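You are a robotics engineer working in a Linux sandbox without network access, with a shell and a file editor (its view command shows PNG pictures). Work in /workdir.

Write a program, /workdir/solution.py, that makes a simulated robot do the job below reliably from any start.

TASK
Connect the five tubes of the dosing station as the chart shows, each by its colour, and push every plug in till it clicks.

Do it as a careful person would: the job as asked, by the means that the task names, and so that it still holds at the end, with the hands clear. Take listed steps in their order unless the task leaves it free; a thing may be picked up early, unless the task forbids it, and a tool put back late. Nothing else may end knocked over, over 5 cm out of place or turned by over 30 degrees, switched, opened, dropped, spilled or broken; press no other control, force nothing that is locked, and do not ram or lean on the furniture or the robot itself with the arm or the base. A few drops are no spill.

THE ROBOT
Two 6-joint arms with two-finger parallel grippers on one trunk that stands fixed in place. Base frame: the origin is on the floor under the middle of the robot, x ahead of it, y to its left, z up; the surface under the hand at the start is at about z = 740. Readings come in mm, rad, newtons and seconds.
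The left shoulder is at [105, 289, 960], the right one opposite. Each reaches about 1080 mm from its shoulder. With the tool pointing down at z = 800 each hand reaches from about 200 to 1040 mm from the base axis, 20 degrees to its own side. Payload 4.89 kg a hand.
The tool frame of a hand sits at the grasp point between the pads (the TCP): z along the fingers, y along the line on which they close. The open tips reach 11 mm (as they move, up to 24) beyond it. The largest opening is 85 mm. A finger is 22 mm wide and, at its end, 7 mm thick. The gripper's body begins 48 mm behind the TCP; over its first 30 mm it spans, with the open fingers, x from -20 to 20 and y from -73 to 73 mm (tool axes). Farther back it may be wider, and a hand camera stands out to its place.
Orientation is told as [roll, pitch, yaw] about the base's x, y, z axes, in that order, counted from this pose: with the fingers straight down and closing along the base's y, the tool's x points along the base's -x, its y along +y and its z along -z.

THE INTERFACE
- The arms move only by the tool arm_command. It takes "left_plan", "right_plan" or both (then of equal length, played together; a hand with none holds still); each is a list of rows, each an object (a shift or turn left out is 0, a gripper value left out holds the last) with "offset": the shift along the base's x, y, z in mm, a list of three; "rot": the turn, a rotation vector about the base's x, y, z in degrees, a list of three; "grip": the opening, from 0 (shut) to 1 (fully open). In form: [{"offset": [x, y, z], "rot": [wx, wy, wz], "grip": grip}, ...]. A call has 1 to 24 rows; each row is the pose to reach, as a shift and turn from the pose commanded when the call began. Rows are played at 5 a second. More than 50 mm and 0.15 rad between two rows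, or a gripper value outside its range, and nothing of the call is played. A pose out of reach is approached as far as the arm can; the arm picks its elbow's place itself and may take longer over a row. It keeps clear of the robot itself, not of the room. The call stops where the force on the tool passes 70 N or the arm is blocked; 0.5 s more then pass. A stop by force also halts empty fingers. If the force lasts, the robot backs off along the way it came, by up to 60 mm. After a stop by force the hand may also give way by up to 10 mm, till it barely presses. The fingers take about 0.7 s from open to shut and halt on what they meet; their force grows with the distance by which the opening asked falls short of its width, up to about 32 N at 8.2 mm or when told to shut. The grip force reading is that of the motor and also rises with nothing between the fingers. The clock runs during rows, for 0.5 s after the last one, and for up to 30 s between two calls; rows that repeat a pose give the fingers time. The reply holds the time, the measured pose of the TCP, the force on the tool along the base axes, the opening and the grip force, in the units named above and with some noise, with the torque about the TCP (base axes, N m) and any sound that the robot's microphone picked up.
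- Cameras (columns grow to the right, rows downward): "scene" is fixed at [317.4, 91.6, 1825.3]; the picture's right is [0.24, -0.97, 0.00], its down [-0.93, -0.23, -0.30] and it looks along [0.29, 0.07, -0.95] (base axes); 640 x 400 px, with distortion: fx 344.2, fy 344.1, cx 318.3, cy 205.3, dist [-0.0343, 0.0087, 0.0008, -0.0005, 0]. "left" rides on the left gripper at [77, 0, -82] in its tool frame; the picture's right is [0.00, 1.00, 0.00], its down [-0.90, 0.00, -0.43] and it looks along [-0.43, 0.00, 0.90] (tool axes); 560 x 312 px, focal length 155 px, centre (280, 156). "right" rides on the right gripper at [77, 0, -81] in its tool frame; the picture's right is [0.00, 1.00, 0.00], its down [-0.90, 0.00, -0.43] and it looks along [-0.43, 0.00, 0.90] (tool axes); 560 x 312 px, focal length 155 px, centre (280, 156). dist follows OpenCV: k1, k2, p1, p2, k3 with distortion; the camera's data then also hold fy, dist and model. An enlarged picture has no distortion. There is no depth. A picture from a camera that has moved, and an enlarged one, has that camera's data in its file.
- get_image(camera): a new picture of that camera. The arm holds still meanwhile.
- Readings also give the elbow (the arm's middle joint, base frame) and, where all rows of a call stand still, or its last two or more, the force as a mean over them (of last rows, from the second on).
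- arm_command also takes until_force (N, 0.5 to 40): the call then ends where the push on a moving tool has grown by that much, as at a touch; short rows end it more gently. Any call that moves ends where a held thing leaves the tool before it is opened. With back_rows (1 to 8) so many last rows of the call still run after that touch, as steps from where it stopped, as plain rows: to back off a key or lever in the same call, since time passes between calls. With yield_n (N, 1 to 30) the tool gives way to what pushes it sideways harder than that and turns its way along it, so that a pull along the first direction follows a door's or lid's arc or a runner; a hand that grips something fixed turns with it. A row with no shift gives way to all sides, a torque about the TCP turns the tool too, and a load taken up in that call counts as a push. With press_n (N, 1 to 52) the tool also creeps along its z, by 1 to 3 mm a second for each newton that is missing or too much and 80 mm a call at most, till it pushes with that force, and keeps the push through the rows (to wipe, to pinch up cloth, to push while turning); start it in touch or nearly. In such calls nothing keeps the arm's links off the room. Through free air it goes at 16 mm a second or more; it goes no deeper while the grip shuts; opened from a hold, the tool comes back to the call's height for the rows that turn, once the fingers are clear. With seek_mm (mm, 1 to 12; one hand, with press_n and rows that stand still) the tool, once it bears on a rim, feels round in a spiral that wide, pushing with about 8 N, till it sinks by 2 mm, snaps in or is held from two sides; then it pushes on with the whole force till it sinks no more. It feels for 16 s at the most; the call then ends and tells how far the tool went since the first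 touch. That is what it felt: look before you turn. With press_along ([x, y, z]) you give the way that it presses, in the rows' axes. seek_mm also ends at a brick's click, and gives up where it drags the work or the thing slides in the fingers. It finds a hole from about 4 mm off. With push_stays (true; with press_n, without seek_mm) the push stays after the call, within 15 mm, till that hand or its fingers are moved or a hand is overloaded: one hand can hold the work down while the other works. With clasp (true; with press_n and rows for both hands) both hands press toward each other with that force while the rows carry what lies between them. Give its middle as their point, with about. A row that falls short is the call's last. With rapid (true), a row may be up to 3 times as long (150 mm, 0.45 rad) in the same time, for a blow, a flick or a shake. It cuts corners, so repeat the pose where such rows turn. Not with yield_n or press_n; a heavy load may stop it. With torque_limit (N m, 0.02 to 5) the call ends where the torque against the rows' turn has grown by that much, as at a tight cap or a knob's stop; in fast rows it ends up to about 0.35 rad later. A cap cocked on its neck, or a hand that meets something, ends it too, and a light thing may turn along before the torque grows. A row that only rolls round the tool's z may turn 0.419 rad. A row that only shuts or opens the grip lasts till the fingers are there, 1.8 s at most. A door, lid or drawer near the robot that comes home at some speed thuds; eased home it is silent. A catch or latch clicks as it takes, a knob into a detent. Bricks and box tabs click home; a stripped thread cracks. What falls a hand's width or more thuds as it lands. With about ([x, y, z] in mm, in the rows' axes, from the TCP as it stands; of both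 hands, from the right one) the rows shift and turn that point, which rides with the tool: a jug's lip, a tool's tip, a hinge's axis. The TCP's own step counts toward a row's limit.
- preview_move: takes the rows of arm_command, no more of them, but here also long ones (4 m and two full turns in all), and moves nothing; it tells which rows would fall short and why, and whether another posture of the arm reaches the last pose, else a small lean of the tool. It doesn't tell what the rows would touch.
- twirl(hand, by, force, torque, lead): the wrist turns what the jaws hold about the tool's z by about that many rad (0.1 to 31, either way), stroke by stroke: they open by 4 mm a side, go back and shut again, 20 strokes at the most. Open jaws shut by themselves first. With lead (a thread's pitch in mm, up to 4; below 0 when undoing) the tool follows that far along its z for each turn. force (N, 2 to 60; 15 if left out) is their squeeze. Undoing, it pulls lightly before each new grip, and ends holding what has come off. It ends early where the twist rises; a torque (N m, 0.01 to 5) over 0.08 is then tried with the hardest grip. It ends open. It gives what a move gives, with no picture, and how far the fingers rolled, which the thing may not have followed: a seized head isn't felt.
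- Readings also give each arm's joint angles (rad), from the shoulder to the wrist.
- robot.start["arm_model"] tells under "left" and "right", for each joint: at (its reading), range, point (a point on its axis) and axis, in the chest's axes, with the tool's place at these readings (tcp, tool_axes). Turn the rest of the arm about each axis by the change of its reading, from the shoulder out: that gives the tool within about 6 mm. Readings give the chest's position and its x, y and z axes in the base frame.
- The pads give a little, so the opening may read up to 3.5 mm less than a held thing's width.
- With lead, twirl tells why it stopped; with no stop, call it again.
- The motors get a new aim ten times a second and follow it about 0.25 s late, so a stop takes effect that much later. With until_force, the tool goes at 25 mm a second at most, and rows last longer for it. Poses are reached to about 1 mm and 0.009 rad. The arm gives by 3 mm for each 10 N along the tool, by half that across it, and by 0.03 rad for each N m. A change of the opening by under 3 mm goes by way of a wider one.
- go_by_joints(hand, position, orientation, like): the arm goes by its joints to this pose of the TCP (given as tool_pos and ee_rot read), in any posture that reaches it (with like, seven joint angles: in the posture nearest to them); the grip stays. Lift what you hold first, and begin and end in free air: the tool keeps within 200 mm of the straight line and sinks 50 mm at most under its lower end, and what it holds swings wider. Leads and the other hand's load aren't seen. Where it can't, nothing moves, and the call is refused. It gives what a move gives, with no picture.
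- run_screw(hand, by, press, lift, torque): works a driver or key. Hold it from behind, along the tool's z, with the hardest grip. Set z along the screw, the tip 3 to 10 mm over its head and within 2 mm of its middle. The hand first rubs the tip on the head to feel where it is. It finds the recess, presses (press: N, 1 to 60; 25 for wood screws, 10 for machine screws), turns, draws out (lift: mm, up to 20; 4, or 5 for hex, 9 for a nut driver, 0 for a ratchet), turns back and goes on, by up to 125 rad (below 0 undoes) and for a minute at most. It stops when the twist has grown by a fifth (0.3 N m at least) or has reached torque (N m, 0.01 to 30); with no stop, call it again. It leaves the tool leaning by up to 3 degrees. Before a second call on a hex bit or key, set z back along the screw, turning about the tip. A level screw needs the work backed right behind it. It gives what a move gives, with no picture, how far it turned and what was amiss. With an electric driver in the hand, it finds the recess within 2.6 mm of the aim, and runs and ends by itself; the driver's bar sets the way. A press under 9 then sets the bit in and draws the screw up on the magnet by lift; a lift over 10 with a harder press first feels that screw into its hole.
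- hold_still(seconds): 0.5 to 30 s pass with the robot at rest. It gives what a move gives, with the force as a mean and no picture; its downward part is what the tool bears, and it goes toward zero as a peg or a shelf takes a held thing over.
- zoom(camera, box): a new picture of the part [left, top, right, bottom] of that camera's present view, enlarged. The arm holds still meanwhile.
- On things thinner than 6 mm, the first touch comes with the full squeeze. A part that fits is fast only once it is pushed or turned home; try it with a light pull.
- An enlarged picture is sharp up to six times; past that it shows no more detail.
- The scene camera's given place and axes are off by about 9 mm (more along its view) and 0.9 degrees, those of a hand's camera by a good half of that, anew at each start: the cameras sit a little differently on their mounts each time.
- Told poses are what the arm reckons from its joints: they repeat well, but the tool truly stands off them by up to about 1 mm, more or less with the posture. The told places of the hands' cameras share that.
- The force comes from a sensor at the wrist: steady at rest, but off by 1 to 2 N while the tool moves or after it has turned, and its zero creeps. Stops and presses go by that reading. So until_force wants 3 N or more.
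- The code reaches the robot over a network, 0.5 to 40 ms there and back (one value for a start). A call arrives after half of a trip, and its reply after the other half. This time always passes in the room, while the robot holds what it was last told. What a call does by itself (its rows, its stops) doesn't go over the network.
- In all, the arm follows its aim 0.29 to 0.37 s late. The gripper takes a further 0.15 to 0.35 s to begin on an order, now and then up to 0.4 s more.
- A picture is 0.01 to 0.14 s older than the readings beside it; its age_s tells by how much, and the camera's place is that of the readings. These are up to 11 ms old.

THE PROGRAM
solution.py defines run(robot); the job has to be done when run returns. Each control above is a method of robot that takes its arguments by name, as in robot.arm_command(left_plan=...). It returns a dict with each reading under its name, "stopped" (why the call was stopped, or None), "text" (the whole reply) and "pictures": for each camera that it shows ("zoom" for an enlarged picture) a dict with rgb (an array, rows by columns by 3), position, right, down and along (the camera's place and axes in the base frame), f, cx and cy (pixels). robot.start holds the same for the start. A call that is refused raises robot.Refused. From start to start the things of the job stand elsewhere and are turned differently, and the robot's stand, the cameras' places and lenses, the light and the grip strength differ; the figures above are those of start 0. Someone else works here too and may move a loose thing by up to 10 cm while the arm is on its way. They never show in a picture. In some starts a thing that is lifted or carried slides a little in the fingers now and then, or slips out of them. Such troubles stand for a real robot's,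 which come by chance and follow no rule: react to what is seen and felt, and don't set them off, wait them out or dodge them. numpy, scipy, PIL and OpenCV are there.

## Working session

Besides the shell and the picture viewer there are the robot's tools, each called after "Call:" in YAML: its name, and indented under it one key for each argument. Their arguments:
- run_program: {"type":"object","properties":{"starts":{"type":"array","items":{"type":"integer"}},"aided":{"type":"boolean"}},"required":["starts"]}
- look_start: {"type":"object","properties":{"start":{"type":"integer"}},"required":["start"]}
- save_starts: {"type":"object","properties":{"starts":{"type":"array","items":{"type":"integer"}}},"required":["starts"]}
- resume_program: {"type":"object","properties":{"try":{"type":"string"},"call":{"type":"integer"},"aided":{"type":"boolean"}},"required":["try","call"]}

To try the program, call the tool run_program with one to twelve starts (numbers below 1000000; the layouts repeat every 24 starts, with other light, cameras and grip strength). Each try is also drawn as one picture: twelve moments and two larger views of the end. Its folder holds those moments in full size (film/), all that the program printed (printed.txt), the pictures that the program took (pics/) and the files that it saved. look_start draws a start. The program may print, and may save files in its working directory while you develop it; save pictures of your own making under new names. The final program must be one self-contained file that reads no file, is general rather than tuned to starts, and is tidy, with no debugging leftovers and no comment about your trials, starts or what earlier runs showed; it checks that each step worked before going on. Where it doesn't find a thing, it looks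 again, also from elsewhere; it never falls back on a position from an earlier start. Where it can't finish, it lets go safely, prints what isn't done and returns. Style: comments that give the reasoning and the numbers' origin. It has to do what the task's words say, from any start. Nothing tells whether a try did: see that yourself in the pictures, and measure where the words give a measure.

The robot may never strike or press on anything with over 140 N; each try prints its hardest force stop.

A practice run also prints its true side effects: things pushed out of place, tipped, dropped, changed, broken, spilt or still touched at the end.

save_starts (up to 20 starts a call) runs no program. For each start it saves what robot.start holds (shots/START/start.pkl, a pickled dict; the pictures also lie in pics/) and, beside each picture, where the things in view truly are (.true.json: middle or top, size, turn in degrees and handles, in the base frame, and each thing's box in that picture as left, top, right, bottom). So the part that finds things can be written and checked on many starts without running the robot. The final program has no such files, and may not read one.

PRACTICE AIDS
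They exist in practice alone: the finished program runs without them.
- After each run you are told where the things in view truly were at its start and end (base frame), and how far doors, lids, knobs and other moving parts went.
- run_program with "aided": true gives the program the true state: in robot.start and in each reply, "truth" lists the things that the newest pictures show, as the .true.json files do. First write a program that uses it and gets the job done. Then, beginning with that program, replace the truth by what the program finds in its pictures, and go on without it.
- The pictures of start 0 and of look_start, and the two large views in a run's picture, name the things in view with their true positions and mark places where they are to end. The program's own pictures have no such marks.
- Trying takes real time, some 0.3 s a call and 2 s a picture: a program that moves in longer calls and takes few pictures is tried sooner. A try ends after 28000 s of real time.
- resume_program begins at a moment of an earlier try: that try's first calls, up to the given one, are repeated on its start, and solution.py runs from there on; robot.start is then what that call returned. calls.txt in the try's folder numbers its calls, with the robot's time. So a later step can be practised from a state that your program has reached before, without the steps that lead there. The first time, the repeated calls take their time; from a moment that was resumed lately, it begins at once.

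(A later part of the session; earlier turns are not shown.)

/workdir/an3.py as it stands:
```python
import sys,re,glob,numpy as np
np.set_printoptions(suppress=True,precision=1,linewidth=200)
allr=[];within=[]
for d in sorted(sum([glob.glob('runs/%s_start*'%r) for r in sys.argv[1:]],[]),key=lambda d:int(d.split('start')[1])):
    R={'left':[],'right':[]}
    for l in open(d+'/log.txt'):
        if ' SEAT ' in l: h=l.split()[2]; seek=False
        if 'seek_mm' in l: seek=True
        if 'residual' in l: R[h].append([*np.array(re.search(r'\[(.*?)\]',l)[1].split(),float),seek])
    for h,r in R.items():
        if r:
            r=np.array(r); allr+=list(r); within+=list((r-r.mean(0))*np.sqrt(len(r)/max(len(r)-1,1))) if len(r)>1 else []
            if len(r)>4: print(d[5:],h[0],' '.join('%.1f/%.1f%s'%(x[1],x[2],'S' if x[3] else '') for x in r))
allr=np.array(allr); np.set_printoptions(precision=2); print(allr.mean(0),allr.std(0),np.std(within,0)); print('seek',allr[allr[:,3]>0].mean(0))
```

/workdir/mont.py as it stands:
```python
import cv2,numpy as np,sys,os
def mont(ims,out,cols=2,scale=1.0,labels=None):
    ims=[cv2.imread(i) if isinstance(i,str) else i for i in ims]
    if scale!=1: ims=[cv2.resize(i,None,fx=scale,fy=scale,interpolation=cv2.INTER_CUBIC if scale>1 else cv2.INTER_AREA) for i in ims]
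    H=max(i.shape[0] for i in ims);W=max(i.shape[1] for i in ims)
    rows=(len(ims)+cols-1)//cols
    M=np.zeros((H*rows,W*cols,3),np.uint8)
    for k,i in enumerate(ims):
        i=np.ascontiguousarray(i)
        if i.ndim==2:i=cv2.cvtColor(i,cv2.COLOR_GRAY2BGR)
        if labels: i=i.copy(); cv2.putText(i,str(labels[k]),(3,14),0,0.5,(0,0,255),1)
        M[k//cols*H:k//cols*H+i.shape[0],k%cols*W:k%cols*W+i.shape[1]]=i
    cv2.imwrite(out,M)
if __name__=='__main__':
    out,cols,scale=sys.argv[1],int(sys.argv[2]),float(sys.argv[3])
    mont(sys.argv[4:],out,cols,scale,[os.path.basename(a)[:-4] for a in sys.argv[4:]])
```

View /workdir/v/a.png

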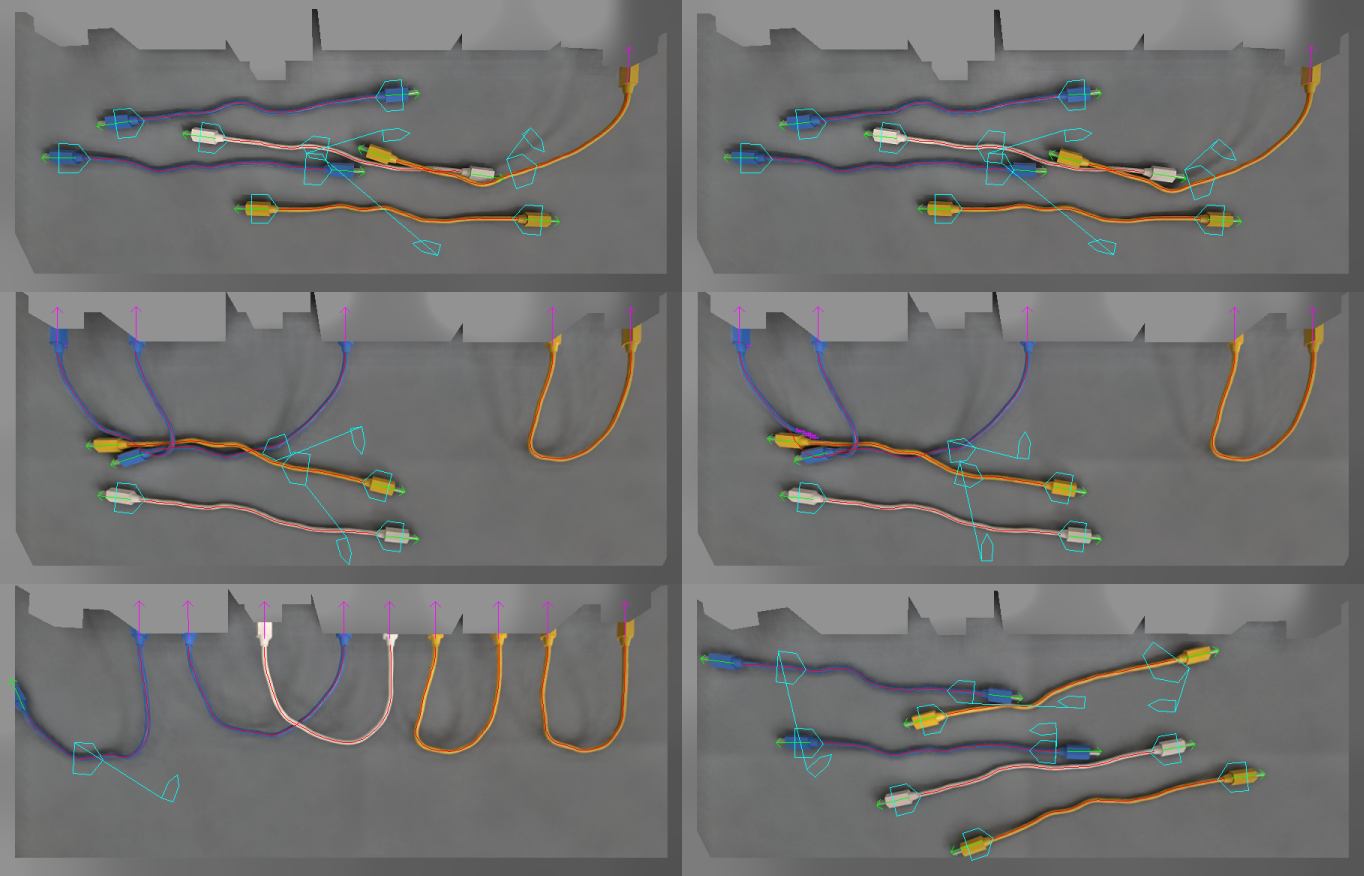

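Call:
run_program:
  starts: [140,141,143,121,126,124,131,134,136,128,135,142]

```text
start 140: the program ran to its end; ended at 1337 s after 655 calls; force stops 0; side effects: none; picture: runs/013_start140/film.png
truly, at the start (base frame, mm): blue tube middle [641.0, 192.0, 745.0]; blue plug middle [638.0, 380.0, 748.0], turned 1.0 degrees; blue plug middle [643.0, 5.0, 748.0], turned 1.0 degrees; blue tube middle [571.0, 156.0, 745.0]; blue plug middle [577.0, 343.0, 748.0], turned -2.0 degrees; blue plug middle [567.0, -32.0, 748.0], turned -2.0 degrees; white tube middle [487.0, 183.0, 745.0]; white plug middle [494.0, 371.0, 748.0], turned -2.0 degrees; white plug middle [478.0, -4.0, 748.0], turned -2.0 degrees; yellow tube middle [686.0, -72.0, 745.0]; yellow plug middle [706.0, 115.0, 748.0], turned -6.0 degrees; yellow plug middle [669.0, -258.0, 748.0], turned -6.0 degrees; yellow tube middle [507.0, 71.0, 745.0]; yellow plug middle [536.0, 256.0, 748.0], turned -9.0 degrees; yellow plug middle [477.0, -114.0, 748.0], turned -9.0 degrees; developer can middle [777.0, 480.0, 851.0], turned -86.0 degrees
truly, at the end (base frame, mm): blue tube middle [615.0, 338.0, 783.0]; blue plug middle [655.0, 386.0, 790.0], turned -52.0 degrees; blue plug middle [715.0, 349.0, 790.0], turned 100.0 degrees; blue tube middle [632.0, 209.0, 771.0]; blue plug middle [726.0, 290.0, 790.0], turned -80.0 degrees; blue plug middle [727.0, 128.0, 790.0], turned 90.0 degrees; white tube middle [632.0, 143.0, 774.0]; white plug middle [728.0, 223.0, 790.0], turned -90.0 degrees; white plug middle [727.0, 72.0, 790.0], turned 90.0 degrees; yellow tube middle [629.0, -161.0, 771.0]; yellow plug middle [727.0, -121.0, 790.0], turned -90.0 degrees; yellow plug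 middle [727.0, -215.0, 790.0], turned 90.0 degrees; yellow tube middle [629.0, -30.0, 771.0]; yellow plug middle [728.0, 16.0, 790.0], turned -90.0 degrees; yellow plug middle [727.0, -61.0, 790.0], turned 90.0 degrees
Looking again, since the tube caught on something or slipped out.
Looking again, since the hole of DEV pump OUT is not where it was.
Looking again, since no free way for the left hand.
Looking again, since no free way for the left hand.
All five tubes are connected.

start 141: the program ran to its end; ended at 744 s after 360 calls; force stops 0; side effects: none; picture: runs/013_start141/film.png
truly, at the start (base frame, mm): blue tube middle [656.0, 232.0, 745.0]; blue plug middle [648.0, 419.0, 748.0], turned 3.0 degrees; blue plug middle [660.0, 45.0, 748.0], turned 2.0 degrees; blue tube middle [585.0, 318.0, 745.0]; blue plug middle [583.0, 506.0, 748.0], turned 2.0 degrees; blue plug middle [593.0, 131.0, 748.0], turned 2.0 degrees; white tube middle [427.0, 185.0, 745.0]; white plug middle [437.0, 372.0, 748.0], turned -3.0 degrees; white plug middle [416.0, -2.0, 748.0], turned -3.0 degrees; yellow tube middle [618.0, 106.0, 745.0]; yellow plug middle [596.0, 292.0, 748.0], turned 17.0 degrees; yellow plug middle [607.0, -80.0, 748.0], turned -6.0 degrees; yellow tube middle [458.0, -8.0, 745.0]; yellow plug middle [458.0, 179.0, 748.0], turned 0.0 degrees; yellow plug middle [456.0, -196.0, 748.0], turned 0.0 degrees; developer can middle [766.0, 525.0, 851.0], turned -87.0 degrees
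truly, at the end (base frame, mm): blue tube middle [587.0, 269.0, 773.0]; blue plug middle [677.0, 370.0, 790.0], turned -90.0 degrees; blue plug middle [677.0, 178.0, 790.0], turned 90.0 degrees; blue tube middle [577.0, 479.0, 771.0]; blue plug middle [674.0, 520.0, 790.0], turned -86.0 degrees; blue plug middle [678.0, 430.0, 790.0], turned 90.0 degrees; white tube middle [582.0, 194.0, 775.0]; white plug middle [678.0, 275.0, 790.0], turned -90.0 degrees; white plug middle [678.0, 122.0, 790.0], turned 90.0 degrees; yellow tube middle [579.0, 35.0, 771.0]; yellow plug middle [677.0, 66.0, 790.0], turned -90.0 degrees; yellow plug middle [678.0, -11.0, 790.0], turned 90.0 degrees; yellow tube middle [580.0, -125.0, 771.0]; yellow plug middle [678.0, -71.0, 790.0], turned -90.0 degrees; yellow plug middle [678.0, -165.0, 790.0], turned 90.0 degrees
Looking again, since the tube caught on something or slipped out.
Looking again, since the tube caught on something or slipped out.
All five tubes are connected.

start 143: the program ran to its end; ended at 661 s after 360 calls; force stops 0; side effects: none; picture: runs/013_start143/film.png
truly, at the start (base frame, mm): blue tube middle [641.0, 322.0, 745.0]; blue plug middle [615.0, 507.0, 748.0], turned 8.0 degrees; blue plug middle [665.0, 136.0, 748.0], turned 8.0 degrees; blue tube middle [568.0, 170.0, 745.0]; blue plug middle [547.0, 356.0, 748.0], turned 15.0 degrees; blue plug middle [559.0, -17.0, 748.0], turned -7.0 degrees; white tube middle [468.0, 37.0, 745.0]; white plug middle [460.0, 224.0, 748.0], turned 2.0 degrees; white plug middle [474.0, -150.0, 748.0], turned 2.0 degrees; yellow tube middle [598.0, -9.0, 745.0]; yellow plug middle [614.0, 177.0, 748.0], turned -5.0 degrees; yellow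 plug middle [584.0, -196.0, 748.0], turned -5.0 degrees; yellow tube middle [582.0, 124.0, 749.0]; yellow plug middle [490.0, 277.0, 748.0], turned 45.0 degrees; yellow plug middle [584.0, -56.0, 748.0], turned -18.0 degrees; gum can middle [807.0, -227.0, 851.0], turned -93.0 degrees
truly, at the end (base frame, mm): blue tube middle [630.0, 421.0, 770.0]; blue plug middle [727.0, 475.0, 790.0], turned -90.0 degrees; blue plug middle [728.0, 380.0, 790.0], turned 90.0 degrees; blue tube middle [630.0, 232.0, 771.0]; blue plug middle [728.0, 320.0, 790.0], turned -90.0 degrees; blue plug middle [712.0, 130.0, 790.0], turned 90.0 degrees; white tube middle [624.0, 147.0, 775.0]; white plug middle [727.0, 225.0, 790.0], turned -90.0 degrees; white plug middle [712.0, 73.0, 790.0], turned 90.0 degrees; yellow tube middle [627.0, -122.0, 769.0]; yellow plug middle [727.0, -120.0, 790.0], turned -90.0 degrees; yellow plug middle [716.0, -173.0, 790.0], turned 70.0 degrees; yellow tube middle [622.0, -33.0, 772.0]; yellow plug middle [712.0, 18.0, 790.0], turned -90.0 degrees; yellow plug middle [728.0, -60.0, 790.0], turned 90.0 degrees
Looking again, since the tube caught on something or slipped out.
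All five tubes are connected.

start 121: the program ran to its end; ended at 504 s after 280 calls; force stops 0; side effects: none; picture: runs/013_start121/film.png
truly, at the start (base frame, mm): blue tube middle [643.0, 243.0, 745.0]; blue plug middle [641.0, 431.0, 748.0], turned 0.0 degrees; blue plug middle [643.0, 56.0, 748.0], turned 0.0 degrees; blue tube middle [574.0, 321.0, 745.0]; blue plug middle [581.0, 508.0, 748.0], turned -2.0 degrees; blue plug middle [568.0, 133.0, 748.0], turned -2.0 degrees; white tube middle [504.0, 74.0, 745.0]; white plug middle [506.0, 262.0, 748.0], turned -1.0 degrees; white plug middle [502.0, -113.0, 748.0], turned -1.0 degrees; yellow tube middle [600.0, -42.0, 745.0]; yellow plug middle [629.0, 144.0, 748.0], turned -9.0 degrees; yellow plug middle [570.0, -227.0, 748.0], turned -13.0 degrees; yellow tube middle [591.0, 37.0, 745.0]; yellow plug middle [609.0, 224.0, 748.0], turned -5.0 degrees; yellow plug middle [563.0, -148.0, 748.0], turned -10.0 degrees; gum can middle [815.0, -225.0, 851.0], turned -97.0 degrees
truly, at the end (base frame, mm): blue tube middle [637.0, 220.0, 772.0]; blue plug middle [726.0, 320.0, 790.0], turned -90.0 degrees; blue plug middle [727.0, 128.0, 790.0], turned 90.0 degrees; blue tube middle [624.0, 435.0, 773.0]; blue plug middle [717.0, 479.0, 790.0], turned -92.0 degrees; blue plug middle [728.0, 380.0, 790.0], turned 90.0 degrees; white tube middle [632.0, 144.0, 774.0]; white plug middle [728.0, 225.0, 790.0], turned -90.0 degrees; white plug middle [727.0, 72.0, 790.0], turned 90.0 degrees; yellow tube middle [628.0, -155.0, 770.0]; yellow plug middle [727.0, -121.0, 790.0], turned -90.0 degrees; yellow plug middle [724.0, -214.0, 790.0], turned 83.0 degrees; yellow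 tube middle [628.0, -30.0, 771.0]; yellow plug middle [726.0, 16.0, 790.0], turned -90.0 degrees; yellow plug middle [727.0, -61.0, 790.0], turned 90.0 degrees
All five tubes are connected.

start 126: the program ran to its end; ended at 508 s after 272 calls; force stops 0; side effects: none; picture: runs/013_start126/film.png
truly, at the start (base frame, mm): blue tube middle [662.0, 295.0, 745.0]; blue plug middle [650.0, 482.0, 748.0], turned 4.0 degrees; blue plug middle [673.0, 108.0, 748.0], turned 4.0 degrees; blue tube middle [541.0, 296.0, 745.0]; blue plug middle [511.0, 481.0, 748.0], turned 10.0 degrees; blue plug middle [573.0, 112.0, 748.0], turned 10.0 degrees; white tube middle [540.0, 96.0, 745.0]; white plug middle [516.0, 282.0, 748.0], turned 7.0 degrees; white plug middle [563.0, -90.0, 748.0], turned 7.0 degrees; yellow tube middle [609.0, 6.0, 745.0]; yellow plug middle [601.0, 193.0, 748.0], turned 3.0 degrees; yellow plug middle [618.0, -182.0, 748.0], turned 3.0 degrees; yellow tube middle [494.0, -53.0, 745.0]; yellow plug middle [523.0, 133.0, 748.0], turned -9.0 degrees; yellow plug middle [464.0, -238.0, 748.0], turned -9.0 degrees; water can middle [820.0, 225.0, 851.0], turned -90.0 degrees
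truly, at the end (base frame, mm): blue tube middle [637.0, 218.0, 772.0]; blue plug middle [728.0, 317.0, 790.0], turned -89.0 degrees; blue plug middle [727.0, 128.0, 790.0], turned 90.0 degrees; blue tube middle [626.0, 435.0, 772.0]; blue plug middle [721.0, 478.0, 790.0], turned -93.0 degrees; blue plug middle [728.0, 377.0, 790.0], turned 90.0 degrees; white tube middle [632.0, 143.0, 776.0]; white plug middle [727.0, 226.0, 790.0], turned -91.0 degrees; white plug middle [727.0, 71.0, 790.0], turned 91.0 degrees; yellow tube middle [629.0, -15.0, 771.0]; yellow plug middle [727.0, 16.0, 790.0], turned -90.0 degrees; yellow plug middle [727.0, -61.0, 790.0], turned 90.0 degrees; yellow tube middle [629.0, -175.0, 772.0]; yellow plug middle [728.0, -121.0, 790.0], turned -90.0 degrees; yellow plug middle [727.0, -215.0, 790.0], turned 90.0 degrees
All five tubes are connected.

start 124: the program ran to its end; ended at 587 s after 313 calls; force stops 0; side effects: none; picture: runs/013_start124/film.png
truly, at the start (base frame, mm): blue tube middle [738.0, 330.0, 745.0]; blue plug middle [742.0, 517.0, 748.0], turned -1.0 degrees; blue plug middle [733.0, 142.0, 748.0], turned -1.0 degrees; blue tube middle [605.0, 355.0, 745.0]; blue plug middle [591.0, 542.0, 748.0], turned 4.0 degrees; blue plug middle [632.0, 170.0, 748.0], turned 11.0 degrees; white tube middle [606.0, 207.0, 745.0]; white plug middle [574.0, 392.0, 748.0], turned 10.0 degrees; white plug middle [637.0, 23.0, 748.0], turned 10.0 degrees; yellow tube middle [671.0, 118.0, 745.0]; yellow plug middle [651.0, 305.0, 748.0], turned 7.0 degrees; yellow plug middle [694.0, -68.0, 748.0], turned 7.0 degrees; yellow tube middle [599.0, 41.0, 745.0]; yellow plug middle [565.0, 225.0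, 748.0], turned 10.0 degrees; yellow plug middle [632.0, -144.0, 748.0], turned 10.0 degrees; gum can middle [828.0, -121.0, 851.0], turned -95.0 degrees
truly, at the end (base frame, mm): blue tube middle [688.0, 320.0, 772.0]; blue plug middle [777.0, 420.0, 790.0], turned -90.0 degrees; blue plug middle [777.0, 228.0, 790.0], turned 90.0 degrees; blue tube middle [671.0, 534.0, 772.0]; blue plug middle [761.0, 583.0, 790.0], turned -90.0 degrees; blue plug middle [777.0, 480.0, 790.0], turned 90.0 degrees; white tube middle [682.0, 244.0, 776.0]; white plug middle [778.0, 325.0, 790.0], turned -90.0 degrees; white plug middle [777.0, 172.0, 790.0], turned 90.0 degrees; yellow tube middle [679.0, 85.0, 771.0]; yellow plug middle [778.0, 116.0, 790.0], turned -90.0 degrees; yellow plug middle [778.0, 39.0, 790.0], turned 90.0 degrees; yellow tube middle [659.0, -60.0, 771.0]; yellow plug middle [777.0, -21.0, 790.0], turned -90.0 degrees; yellow plug middle [736.0, -113.0, 790.0], turned 85.0 degrees
All five tubes are connected.

start 131: the program ran to its end; ended at 742 s after 369 calls; force stops 0; side effects: none; picture: runs/013_start131/film.png
truly, at the start (base frame, mm): blue tube middle [542.0, 183.0, 745.0]; blue plug middle [653.0, 316.0, 748.0], turned -23.0 degrees; blue plug middle [388.0, 129.0, 703.0], turned -91.0 degrees; blue tube middle [592.0, 167.0, 747.0]; blue plug middle [567.0, 351.0, 748.0], turned 8.0 degrees; blue plug middle [656.0, -8.0, 748.0], turned 27.0 degrees; white tube middle [501.0, 244.0, 745.0]; white plug middle [528.0, 429.0, 748.0], turned -8.0 degrees; white plug middle [475.0, 58.0, 748.0], turned -6.0 degrees; yellow tube middle [636.0, -43.0, 749.0]; yellow plug middle [693.0, 135.0, 748.0],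 turned -21.0 degrees; yellow plug middle [596.0, -226.0, 748.0], turned -11.0 degrees; yellow tube middle [558.0, 68.0, 747.0]; yellow plug middle [589.0, 251.0, 749.0], turned -24.0 degrees; yellow plug middle [569.0, -118.0, 748.0], turned 8.0 degrees; gum can middle [819.0, -215.0, 851.0], turned -90.0 degrees
truly, at the end (base frame, mm): blue tube middle [632.0, 410.0, 771.0]; blue plug middle [727.0, 475.0, 790.0], turned -89.0 degrees; blue plug middle [727.0, 379.0, 790.0], turned 91.0 degrees; blue tube middle [637.0, 228.0, 773.0]; blue plug middle [728.0, 320.0, 790.0], turned -90.0 degrees; blue plug middle [727.0, 128.0, 790.0], turned 90.0 degrees; white tube middle [632.0, 146.0, 772.0]; white plug middle [727.0, 225.0, 790.0], turned -90.0 degrees; white plug middle [727.0, 72.0, 790.0], turned 91.0 degrees; yellow tube middle [629.0, -160.0, 771.0]; yellow plug middle [727.0, -121.0, 790.0], turned -90.0 degrees; yellow plug middle [727.0, -215.0, 790.0], turned 90.0 degrees; yellow tube middle [629.0, -26.0, 771.0]; yellow plug middle [727.0, 16.0, 790.0], turned -89.0 degrees; yellow plug middle [727.0, -61.0, 790.0], turned 89.0 degrees
All five tubes are connected.

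start 134: the program ran to its end; ended at 567 s after 300 calls; force stops 0; side effects: none; picture: runs/013_start134/film.png
truly, at the start (base frame, mm): blue tube middle [593.0, 182.0, 746.0]; blue plug middle [624.0, 367.0, 749.0], turned -10.0 degrees; blue plug middle [562.0, -3.0, 748.0], turned -9.0 degrees; blue tube middle [621.0, 244.0, 745.0]; blue plug middle [572.0, 425.0, 748.0], turned 15.0 degrees; blue plug middle [645.0, 60.0, 748.0], turned -1.0 degrees; white tube middle [463.0, -1.0, 745.0]; white plug middle [459.0, 186.0, 748.0], turned 1.0 degrees; white plug middle [466.0, -189.0, 748.0], turned 1.0 degrees; yellow tube middle [676.0, 96.0, 745.0]; yellow plug middle [695.0, 282.0, 748.0], turned -6.0 degrees; yellow plug middle [655.0, -90.0, 748.0], turned -7.0 degrees; yellow tube middle [532.0, 43.0, 745.0]; yellow plug middle [543.0, 230.0, 748.0], turned -4.0 degrees; yellow plug middle [519.0, -144.0, 748.0], turned -4.0 degrees; gum can middle [804.0, -214.0, 851.0], turned -90.0 degrees
truly, at the end (base frame, mm): blue tube middle [636.0, 222.0, 776.0]; blue plug middle [728.0, 320.0, 790.0], turned -90.0 degrees; blue plug middle [728.0, 128.0, 790.0], turned 90.0 degrees; blue tube middle [611.0, 419.0, 771.0]; blue plug middle [691.0, 470.0, 790.0], turned -85.0 degrees; blue plug middle [727.0, 380.0, 790.0], turned 90.0 degrees; white tube middle [631.0, 147.0, 774.0]; white plug middle [724.0, 230.0, 790.0], turned -92.0 degrees; white plug middle [727.0, 72.0, 790.0], turned 90.0 degrees; yellow tube middle [629.0, -15.0, 772.0]; yellow plug middle [728.0, 16.0, 790.0], turned -90.0 degrees; yellow plug middle [727.0, -61.0, 790.0], turned 90.0 degrees; yellow tube middle [621.0, -172.0, 771.0]; yellow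 plug middle [727.0, -121.0, 789.0], turned -90.0 degrees; yellow plug middle [712.0, -214.0, 790.0], turned 90.0 degrees
Looking again, since the fingers met something else.
All five tubes are connected.

start 136: the program ran to its end; ended at 650 s after 338 calls; force stops 0; side effects: none; picture: runs/013_start136/film.png
truly, at the start (base frame, mm): blue tube middle [674.0, 347.0, 745.0]; blue plug middle [696.0, 534.0, 748.0], turned -7.0 degrees; blue plug middle [650.0, 161.0, 748.0], turned -7.0 degrees; blue tube middle [580.0, 246.0, 745.0]; blue plug middle [588.0, 433.0, 748.0], turned -2.0 degrees; blue plug middle [575.0, 58.0, 748.0], turned -2.0 degrees; white tube middle [550.0, 118.0, 745.0]; white plug middle [512.0, 301.0, 748.0], turned 12.0 degrees; white plug middle [582.0, -66.0, 748.0], turned 11.0 degrees; yellow tube middle [660.0, 83.0, 745.0]; yellow plug middle [617.0, 266.0, 748.0], turned 13.0 degrees; yellow plug middle [704.0, -99.0, 748.0], turned 13.0 degrees; yellow tube middle [504.0, 24.0, 745.0]; yellow plug middle [448.0, 202.0, 748.0], turned 19.0 degrees; yellow plug middle [542.0, -160.0, 748.0], turned 8.0 degrees; developer can middle [810.0, 496.0, 851.0], turned -82.0 degrees
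truly, at the end (base frame, mm): blue tube middle [625.0, 417.0, 771.0]; blue plug middle [718.0, 482.0, 790.0], turned -81.0 degrees; blue plug middle [726.0, 380.0, 790.0], turned 90.0 degrees; blue tube middle [637.0, 229.0, 774.0]; blue plug middle [727.0, 320.0, 790.0], turned -90.0 degrees; blue plug middle [727.0, 128.0, 790.0], turned 90.0 degrees; white tube middle [625.0, 136.0, 773.0]; white plug middle [709.0, 223.0, 790.0], turned -90.0 degrees; white plug middle [727.0, 72.0, 790.0], turned 90.0 degrees; yellow tube middle [637.0, 10.0, 779.0]; yellow plug middle [727.0, 16.0, 790.0], turned -90.0 degrees; yellow plug middle [727.0, -61.0, 790.0], turned 90.0 degrees; yellow tube middle [618.0, -170.0, 772.0]; yellow plug middle [727.0, -121.0, 790.0], turned -90.0 degrees; yellow plug middle [705.0, -216.0, 790.0], turned 91.0 degrees
All five tubes are connected.

start 128: the program ran to its end; ended at 563 s after 302 calls; force stops 0; side effects: none; picture: runs/013_start128/film.png
truly, at the start (base frame, mm): blue tube middle [657.0, 245.0, 745.0]; blue plug middle [637.0, 431.0, 748.0], turned 6.0 degrees; blue plug middle [675.0, 58.0, 748.0], turned 6.0 degrees; blue tube middle [581.0, 317.0, 745.0]; blue plug middle [590.0, 504.0, 748.0], turned -3.0 degrees; blue plug middle [573.0, 129.0, 748.0], turned -3.0 degrees; white tube middle [593.0, 132.0, 745.0]; white plug middle [619.0, 318.0, 748.0], turned -8.0 degrees; white plug middle [568.0, -54.0, 748.0], turned -8.0 degrees; yellow tube middle [596.0, -18.0, 745.0]; yellow plug middle [628.0, 166.0, 748.0], turned -14.0 degrees; yellow plug middle [576.0, -205.0, 748.0], turned -6.0 degrees; yellow tube middle [515.0, 59.0, 745.0]; yellow plug middle [522.0, 246.0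, 748.0], turned -2.0 degrees; yellow plug middle [508.0, -129.0, 748.0], turned -2.0 degrees; developer can middle [807.0, 475.0, 851.0], turned -87.0 degrees
truly, at the end (base frame, mm): blue tube middle [637.0, 225.0, 775.0]; blue plug middle [727.0, 320.0, 790.0], turned -90.0 degrees; blue plug middle [728.0, 128.0, 790.0], turned 90.0 degrees; blue tube middle [644.0, 378.0, 786.0]; blue plug middle [715.0, 470.0, 790.0], turned -86.0 degrees; blue plug middle [727.0, 379.0, 790.0], turned 91.0 degrees; white tube middle [608.0, 131.0, 773.0]; white plug middle [672.0, 221.0, 790.0], turned -89.0 degrees; white plug middle [727.0, 72.0, 790.0], turned 90.0 degrees; yellow tube middle [612.0, -151.0, 773.0]; yellow plug middle [727.0, -121.0, 790.0], turned -90.0 degrees; yellow plug middle [689.0, -213.0, 790.0], turned 87.0 degrees; yellow tube middle [628.0, -30.0, 771.0]; yellow plug middle [727.0, 15.0, 790.0], turned -90.0 degrees; yellow plug middle [726.0, -61.0, 790.0], turned 90.0 degrees
All five tubes are connected.

start 135: the program ran to its end; ended at 572 s after 300 calls; force stops 0; side effects: none; picture: runs/013_start135/film.png
truly, at the start (base frame, mm): blue tube middle [723.0, 358.0, 745.0]; blue plug middle [705.0, 545.0, 748.0], turned 5.0 degrees; blue plug middle [740.0, 172.0, 748.0], turned 5.0 degrees; blue tube middle [677.0, 220.0, 746.0]; blue plug middle [673.0, 408.0, 748.0], turned 6.0 degrees; blue plug middle [650.0, 36.0, 748.0], turned -15.0 degrees; white tube middle [558.0, 124.0, 746.0]; white plug middle [555.0, 311.0, 748.0], turned -1.0 degrees; white plug middle [594.0, -57.0, 749.0], turned 24.0 degrees; yellow tube middle [692.0, 98.0, 745.0]; yellow plug middle [652.0, 281.0, 748.0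], turned 13.0 degrees; yellow plug middle [734.0, -85.0, 748.0], turned 12.0 degrees; yellow tube middle [562.0, 19.0, 745.0]; yellow plug middle [592.0, 204.0, 748.0], turned -10.0 degrees; yellow plug middle [530.0, -165.0, 748.0], turned -8.0 degrees; developer can middle [858.0, 528.0, 851.0], turned -84.0 degrees
truly, at the end (base frame, mm): blue tube middle [674.0, 460.0, 771.0]; blue plug middle [765.0, 519.0, 790.0], turned -84.0 degrees; blue plug middle [777.0, 430.0, 790.0], turned 90.0 degrees; blue tube middle [703.0, 242.0, 778.0]; blue plug middle [777.0, 369.0, 790.0], turned -88.0 degrees; blue plug middle [776.0, 177.0, 790.0], turned 91.0 degrees; white tube middle [680.0, 190.0, 780.0]; white plug middle [776.0, 271.0, 790.0], turned -89.0 degrees; white plug middle [777.0, 122.0, 790.0], turned 90.0 degrees; yellow tube middle [706.0, 78.0, 772.0]; yellow plug middle [777.0, 67.0, 790.0], turned -91.0 degrees; yellow plug middle [777.0, -11.0, 790.0], turned 89.0 degrees; yellow tube middle [675.0, -125.0, 770.0]; yellow plug middle [777.0, -71.0, 790.0], turned -90.0 degrees; yellow plug middle [768.0, -171.0, 790.0], turned 88.0 degrees
All five tubes are connected.

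start 142: the program ran to its end; ended at 754 s after 409 calls; force stops 0; side effects: none; picture: runs/013_start142/film.png
truly, at the start (base frame, mm): blue tube middle [611.0, 284.0, 745.0]; blue plug middle [628.0, 471.0, 748.0], turned -6.0 degrees; blue plug middle [591.0, 97.0, 748.0], turned -6.0 degrees; blue tube middle [512.0, 339.0, 745.0]; blue plug middle [506.0, 526.0, 748.0], turned 2.0 degrees; blue plug middle [520.0, 152.0, 748.0], turned 2.0 degrees; white tube middle [536.0, 173.0, 745.0]; white plug middle [541.0, 360.0, 748.0], turned -2.0 degrees; white plug middle [530.0, -15.0, 748.0], turned -2.0 degrees; yellow tube middle [565.0, 42.0, 745.0]; yellow plug middle [559.0, 230.0, 748.0], turned 2.0 degrees; yellow plug middle [573.0, -145.0, 748.0], turned 2.0 degrees; yellow tube middle [501.0, 59.0, 745.0]; yellow plug middle [497.0, 247.0, 748.0], turned 1.0 degrees; yellow plug middle [504.0, -128.0, 748.0], turned 1.0 degrees; gum can middle [741.0, -167.0, 851.0], turned -93.0 degrees
truly, at the end (base frame, mm): blue tube middle [587.0, 270.0, 774.0]; blue plug middle [678.0, 370.0, 790.0], turned -90.0 degrees; blue plug middle [678.0, 178.0, 790.0], turned 90.0 degrees; blue tube middle [575.0, 478.0, 772.0]; blue plug middle [670.0, 528.0, 790.0], turned -78.0 degrees; blue plug middle [678.0, 430.0, 790.0], turned 90.0 degrees; white tube middle [573.0, 188.0, 773.0]; white plug middle [658.0, 271.0, 790.0], turned -89.0 degrees; white plug middle [676.0, 122.0, 790.0], turned 90.0 degrees; yellow tube middle [566.0, -98.0, 775.0]; yellow plug middle [677.0, -71.0, 790.0], turned -90.0 degrees; yellow plug middle [647.0, -158.0, 790.0], turned 86.0 degrees; yellow tube middle [579.0, 20.0, 771.0]; yellow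 plug middle [677.0, 66.0, 790.0], turned -90.0 degrees; yellow plug middle [677.0, -11.0, 790.0], turned 90.0 degrees
All five tubes are connected.
```

```bash
cd /workdir; python an.py 013; python an3.py 013 | tail -2; cat lg.sh
```

```text
013_start121 l:GpO l:FG r:GcO r:GpI l:FD l:DpO l:DcO l:DpI l:WcO l:FR
013_start124 l:GpO l:FG r:GcO l:GpI <shift 84> l:FD l:DpO l:DcO (seek 680) <shift 92> l:DpI l:WcO <shift 112> l:FR (seek 1209)
013_start126 l:GpO (seek 178) l:FG l:FD l:DpO l:DcO l:DpI l:WcO (seek 638) l:FR r:GcO r:GpI
013_start128 r:GcO <shift 213> r:GpI l:DcO l:DpI l:FD l:DpO l:FR <shift 110> l:WcO l:GpO l:FG
013_start131 l:DcO <shift 102> l:DpI r:GcO <shift 110> r:GpI l:FD <shift 343> <shift 150> <shift 52> l:DpO l:GpO <shift 83> l:FG l:WcO <shift 49> l:FR
013_start134 l:GpO (seek 173) l:FG l:DcO l:DpI l:FD l:DpO r:GcO r:GpI r:FR <shift 49> [!992 the fingers met something else] <shift 68> l:WcO
013_start135 l:DcO l:DpI l:DpO l:FD <shift 56> l:GpO <shift 81> l:FG l:WcO l:FR r:GcO l:GpI
013_start136 <shift 119> <shift 98> l:GpO l:FG l:DpO <shift 133> l:FD l:DcO <shift 159> l:DpI l:WcO <shift 136> l:FR r:GcO r:GpI
013_start140 r:GcO r:GpI l:DcO <shift 209> (?404 ['DEV can OUT'] loops [11]) <shift 61> (?469 ['DEV can OUT'] loops [10]) <shift 120> (?539 ['DEV can OUT'] loops [11]) l:GpO (?622 ['DEV can OUT'] loops [11]) l:FG (?754 ['DEV can OUT'] loops [10, 11]) <shift 38> (?865 ['DEV can OUT'] loops [10, 11]) <shift 137> (?1001 ['DEV can OUT'] loops [13, 11]) <shift 82> (?1114 ['DEV can OUT'] loops [12, 10]) <shift 43> (?1181 ['DEV can OUT'] loops [12, 11]) <shift 59> (?1240 ['DEV can OUT'] loops [12, 10]) <shift 36> (?1296 ['DEV can OUT'] loops [12, 11]) <shift 109> (?1372 ['DEV can OUT'] loops [12, 11]) <shift 389> [!1433 the tube caught on something or sl] (?1447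 ['DEV can OUT'] loops [12, 10]) <shift 98> (?1505 ['DEV can OUT'] loops [12, 10]) <shift 92> (?1558 ['DEV can OUT'] loops [12, 11]) <shift 114> (?1608 ['DEV can OUT'] loops [12, 11]) l:DpO [!1672 the hole of DEV pump OUT is not wh] (?1689 ['DEV can OUT'] loops [12, 10]) <shift 133> (?1753 ['DEV can OUT'] loops [12, 11]) l:FD (?1820 ['DEV can OUT'] loops [13, 10]) l:DpO (?1907 ['DEV can OUT'] loops [6, 12, 10]) l:WcO (?2001 ['DEV can OUT'] loops [8, 12, 10]) l:FR (?2086 ['DEV can OUT'] loops [8, 6, 12, 11]) <shift 111> (?2149 ['DEV can OUT'] loops [10, 6, 12, 11]) l:DpI [!2176 no free way for the left hand] (?2185 ['DEV can OUT'] loops [10, 7, 12, 10]) l:DpI [!2212 no free way for the left hand] (?2221 ['DEV can OUT'] loops [10, 7, 11, 11]) <shift 46> (?2260 ['DEV can OUT'] loops [9, 6, 11, 10]) l:DpI (?2335 ['DEV can OUT'] loops [42, 10, 7, 12, 10])
013_start141 l:GpO <shift 60> l:FG l:DcO l:DpI <shift 91> l:DpO <shift 26> l:FD r:GcO r:GpI [!1085 the tube caught on something or sl] r:GpI [!1180 the tube caught on something or sl] <shift 39> r:GpI l:WcO l:FR
013_start142 r:GcO <shift 232> <shift 89> r:GpI (?413 ['GUM can OUT'] loops [10]) l:FD (?496 ['GUM can OUT'] loops [9]) l:DpO (?571 ['GUM can OUT'] loops [5, 8]) l:DcO (?650 ['GUM can OUT'] loops [6, 9]) <shift 186> (?755 ['GUM can OUT'] loops [5, 9]) <shift 99> (?886 ['GUM can OUT'] loops [6, 9]) <shift 33> (?971 ['GUM can OUT'] loops [6, 10]) l:DpI (?1110 ['GUM can OUT'] loops [7, 6, 9]) l:WcO (?1203 ['GUM can OUT'] loops [7, 9, 9]) l:FR (?1296 ['GUM can OUT'] loops [6, 10, 7, 9]) r:FG r:GpO (?1457 ['GUM can OUT'] loops [6, 10, 8, 16, 12])
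013_start143 l:DcO <shift 36> l:DpI r:GcO <shift 308> (?460 ['GUM can OUT'] loops [8]) <shift 388> [!497 the tube caught on something or sl] (?522 ['GUM can OUT'] loops [7]) r:GpI (?614 ['GUM can OUT'] loops [8]) r:GpO (?699 ['GUM can OUT'] loops [8]) r:FG (?848 ['GUM can OUT'] loops [8, 10]) l:DpO (?989 ['GUM can OUT'] loops [7, 10]) l:FD (?1127 ['GUM can OUT'] loops [7, 7, 11]) r:FR (?1232 ['GUM can OUT'] loops [8, 7, 11]) l:WcO (?1327 ['GUM can OUT'] loops [7, 8, 5, 11])
far 125 [0.71 0.72 0.79 0.92 0.98 1.  ]
near 125 [0.44 0.73 0.77 0.91 0.98 1.  ]
held1 121 [0.51 0.62 0.69 0.77 0.83 0.89]
held2 120 [0.6  0.63 0.69 0.78 0.83 0.89]
hole1 120 [0.04 0.07 0.13 0.44 1.3  2.06]
hole2 120 [0.03 0.04 0.13 0.32 0.64 1.14]
room 365 [ 6.01  6.41  7.06  7.82  8.69 10.54]
[3.21 0.01 0.1  0.04] [0.69 0.25 0.42 0.2 ] [0.53 0.26 0.35 0.19]
seek [2.67 0.21 0.57 1.  ]
#!/bin/bash
# lg.sh dir from to
awk -v a=$2 -v b=$3 '$1>=a && $1<=b' $1/log.txt | sed -E 's/np.float64\(([-0-9]*\.[0-9])[^)]*\)/\1/g; s/([0-9]\.[0-9]{2})[0-9]+/\1/g; s/array//g; s/, socket=None//; s/Plug\(colour=/(c/; s/middle=//; s/until_force/uf/; s/ +/ /g; s/\[ /[/g' | cut -c1-${4:-170}
```

View /workdir/runs/013_start140/film.png

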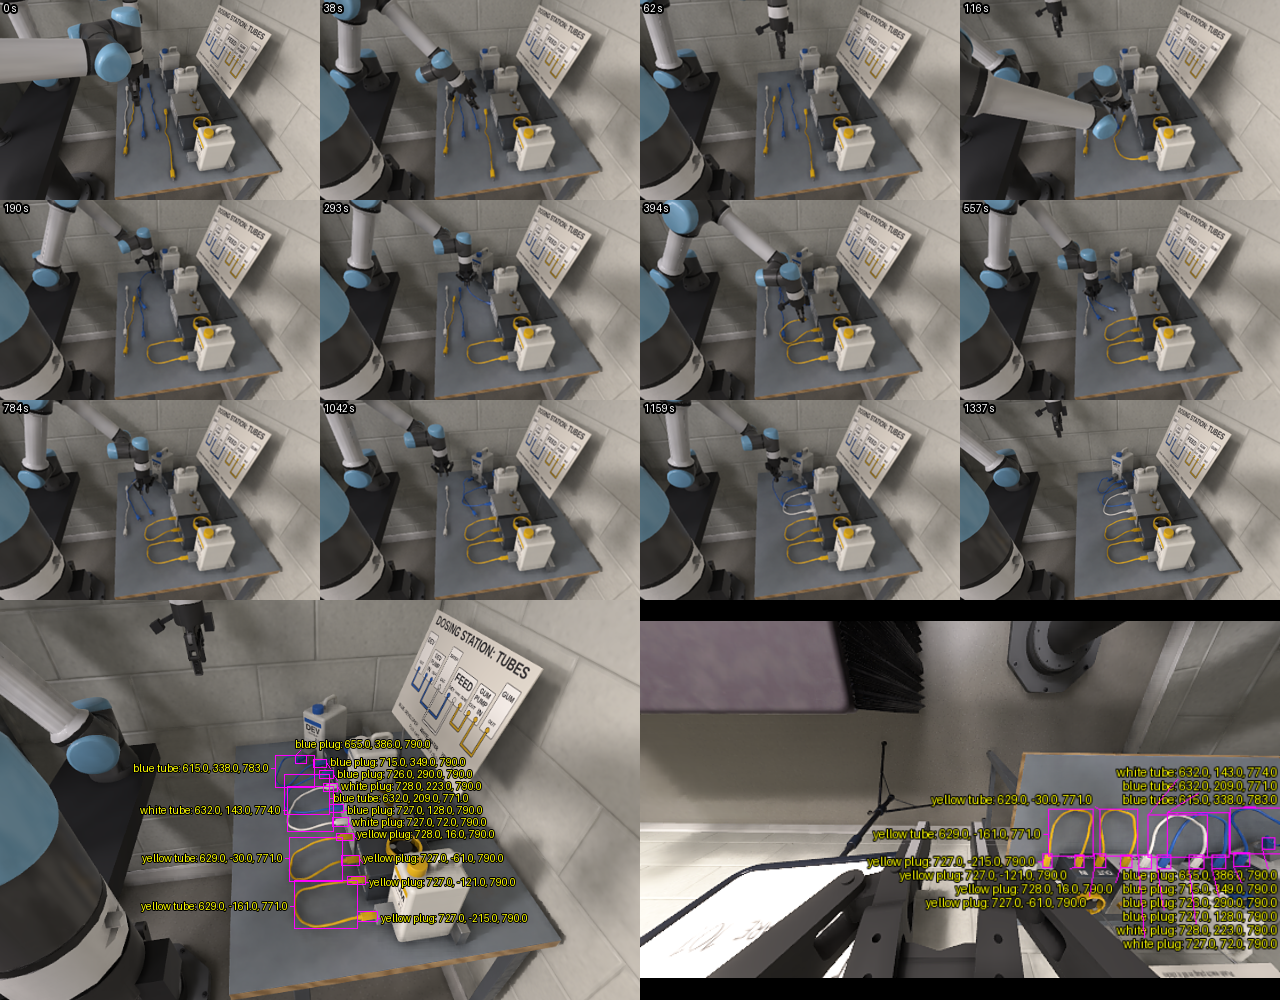

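```bash
cd /workdir; cat maps.py; ./lg.sh runs/013_start140 340 470 150; python maps.py 013 140:340:560 143:380:530 142:190:420
```

```text
import sys,glob
from mont import mont
F=[]
for a in sys.argv[2:]:
    s,*r=a.split(':'); G=sorted(glob.glob('runs/%s_start%s/*_map.jpg'%(sys.argv[1],s)))
    F+=G[int(r[0]):int(r[1])] if r else G
mont(F,'v/a.png',3,0.55,[f.split('start')[1][:-8] for f in F])
 342 dump d019_survey
 353 doubtful [] loops [11]
 353 options [(-280, 'DEV pump IN', False), (379, 'DEV pump OUT', False), (308, 'FEED DEV', True), (284, 'WATER can OUT', True), (404, 'FEED RINSE', F
 355 SHIFT 209 left DEV pump IN [584.98 390.28 765. -93.5 0. 0. ] [644.98 405.28 769. -9.08 0. 0. ] 28.0
 355 picture d020_map
 362 left 15 rows {} t 207.5 [586.1 390.4 835.2 -93.6 0.1 -0.2] F [2.6 3.1 0.6] w 28.4 
 363 left 2 rows {} t 208.4 [585. 390.5 786.9 -93.5 0.1 -0.2] F [2.5 3. 0.4] w 28.4 
 365 left 6 rows {'uf': 8} t 210.2 [585.1 390.7 764.6 -93.5 0.1 -0.2] F [0.5 0.1 0.5] w 28.4 
 367 left 2 rows {} t 211.6 [585. 390.6 764.7 -93.5 -0.4 -0.1] F [0.5 0.4 -0.3] w 4.8 
 377 left 15 rows {'uf': 9} t 217.4 [644.5 406. 833.6 -9.2 0.2 0. ] F [-2.1 -3.1 -0.3] w 4.8 
 382 left 13 rows {'uf': 6} t 220.6 [644.7 405.3 769.9 -9.3 0.2 0. ] F [0. 0.1 0.1] w 4.8 
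 385 left 2 rows {} t 221.9 [644.7 405.3 769.8 -9.3 0.2 0. ] F [-0.1 0.1 -0.3] w 15.9 
 387 left 2 rows {} t 222.9 [644.5 405.3 839.3 -9.3 0.3 0. ] F [-0.2 0. -0.1] w 15.9 
 391 left 9 rows {} t 225.3 [596.6 133.2 1108.6 0.2 -0. 0.3] F [-0.5 0. -0.7] w 15.9 
 394 dump d021_survey
 404 doubtful ['DEV can OUT'] loops [11]
 413 left 11 rows {} t 237.4 [605.2 485.9 870.1 -0. 30. 19.9] F [-1.3 1.8 2.3] w 85.2 
 417 left 8 rows {} t 239.6 [639.6 466.3 870.9 20.1 19.7 10. ] F [-1.5 0.1 1.7] w 85.2 
 417 options [(-240, 'DEV pump IN', False), (318, 'DEV pump OUT', False), (249, 'FEED DEV', True), (254, 'WATER can OUT', True), (374, 'FEED RINSE', F
 421 SHIFT 61 left DEV pump IN [597.54 210.35 765. -61.76 0. 0. ] [642.54 225.35 769. -17.62 0. 0. ] 28.0
 421 picture d022_map
 426 left 18 rows {} t 246.7 [597.2 210.6 834.2 -61.9 0.2 0. ] F [1.2 2.8 0.6] w 28.1 
 427 left 2 rows {} t 247.7 [597.4 210.5 787.5 -61.9 0.2 0. ] F [1.2 2.2 1.2] w 28.1 
 429 left 6 rows {'uf': 8} t 249.4 [597.2 210.4 764.5 -61.4 0.2 0. ] F [0.2 0.7 -0.3] w 28.1 
 432 left 2 rows {} t 251.6 [597.2 210.4 764.4 -61.4 0.1 0. ] F [0.2 0.3 -0.5] w 5.2 
 441 left 8 rows {'uf': 9} t 255.7 [643.3 225. 806.6 -17.9 -0.3 0. ] F [-1.4 -2.1 -0.6] w 5.2 
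 445 left 8 rows {'uf': 6} t 257.9 [643.1 225. 768.6 -17.9 -0.4 0. ] F [0. 0.7 0.4] w 5.2 
 448 left 2 rows {} t 259.2 [643. 225. 768.6 -17.9 -0.4 0. ] F [0. 0.1 0.5] w 15.9 
 450 left 2 rows {} t 260.2 [643.2 224.8 838.4 -17.9 -0.3 0. ] F [0. 0.3 -0.1] w 15.9 
 453 left 8 rows {} t 262.4 [596.8 133.7 1108.1 -0. -0. 0. ] F [0.1 -0.5 0.1] w 15.9 
 455 dump d023_survey
 469 doubtful ['DEV can OUT'] loops [10]Traceback (most recent call last):
  File "/workdir/maps.py", line 7, in <module>
    mont(F,'v/a.png',3,0.55,[f.split('start')[1][:-8] for f in F])
    ~~~~^^^^^^^^^^^^^^^^^^^^^^^^^^^^^^^^^^^^^^^^^^^^^^^^^^^^^^^^^^
  File "/workdir/mont.py", line 5, in mont
    H=max(i.shape[0] for i in ims);W=max(i.shape[1] for i in ims)
ValueError: max() iterable argument is empty
```

View /workdir/v/a.png

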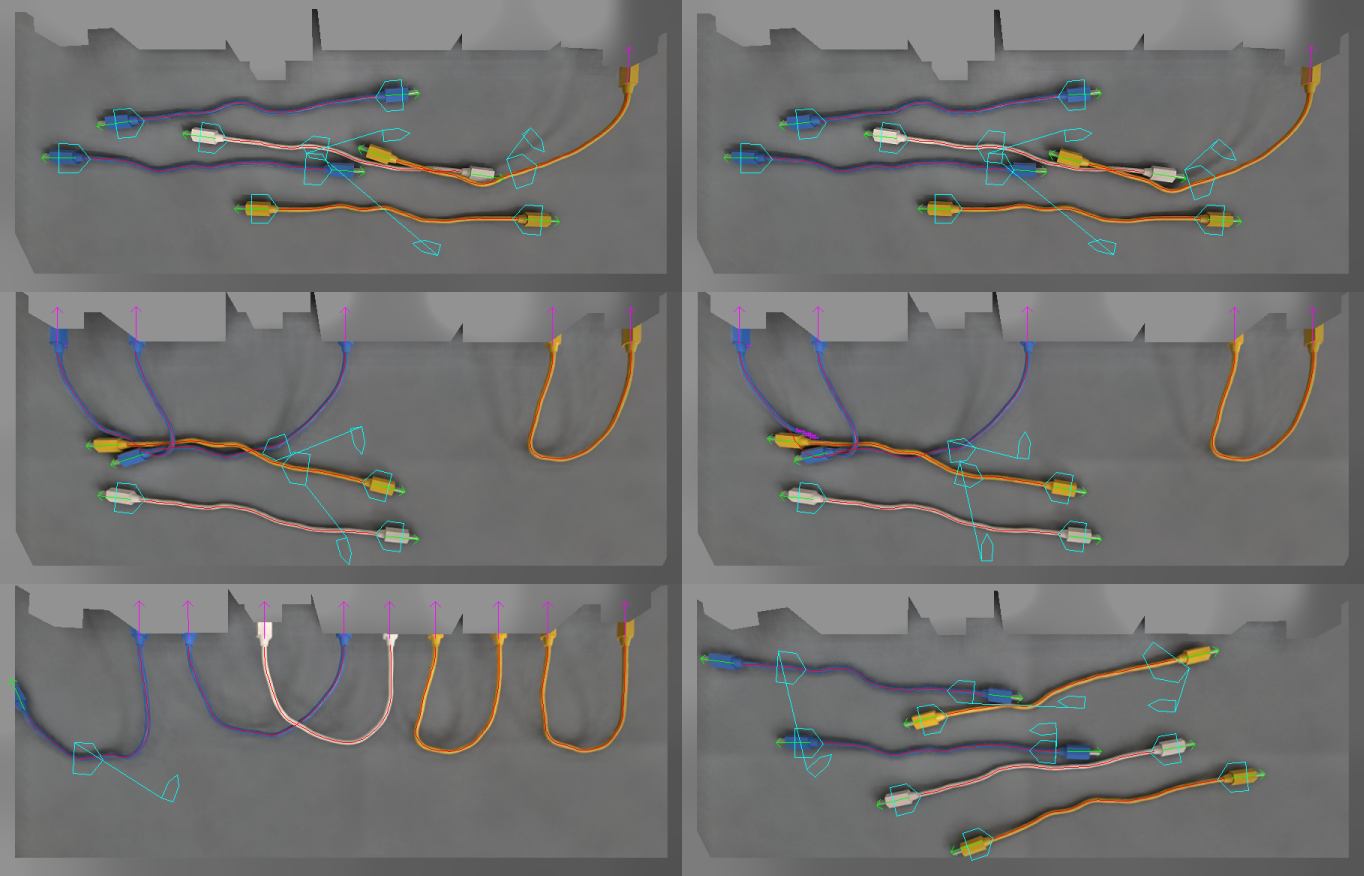

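```bash
cd /workdir; python maps.py 013 140:2:8 143:4:7 142:1:4
```

```text
(no output)
```

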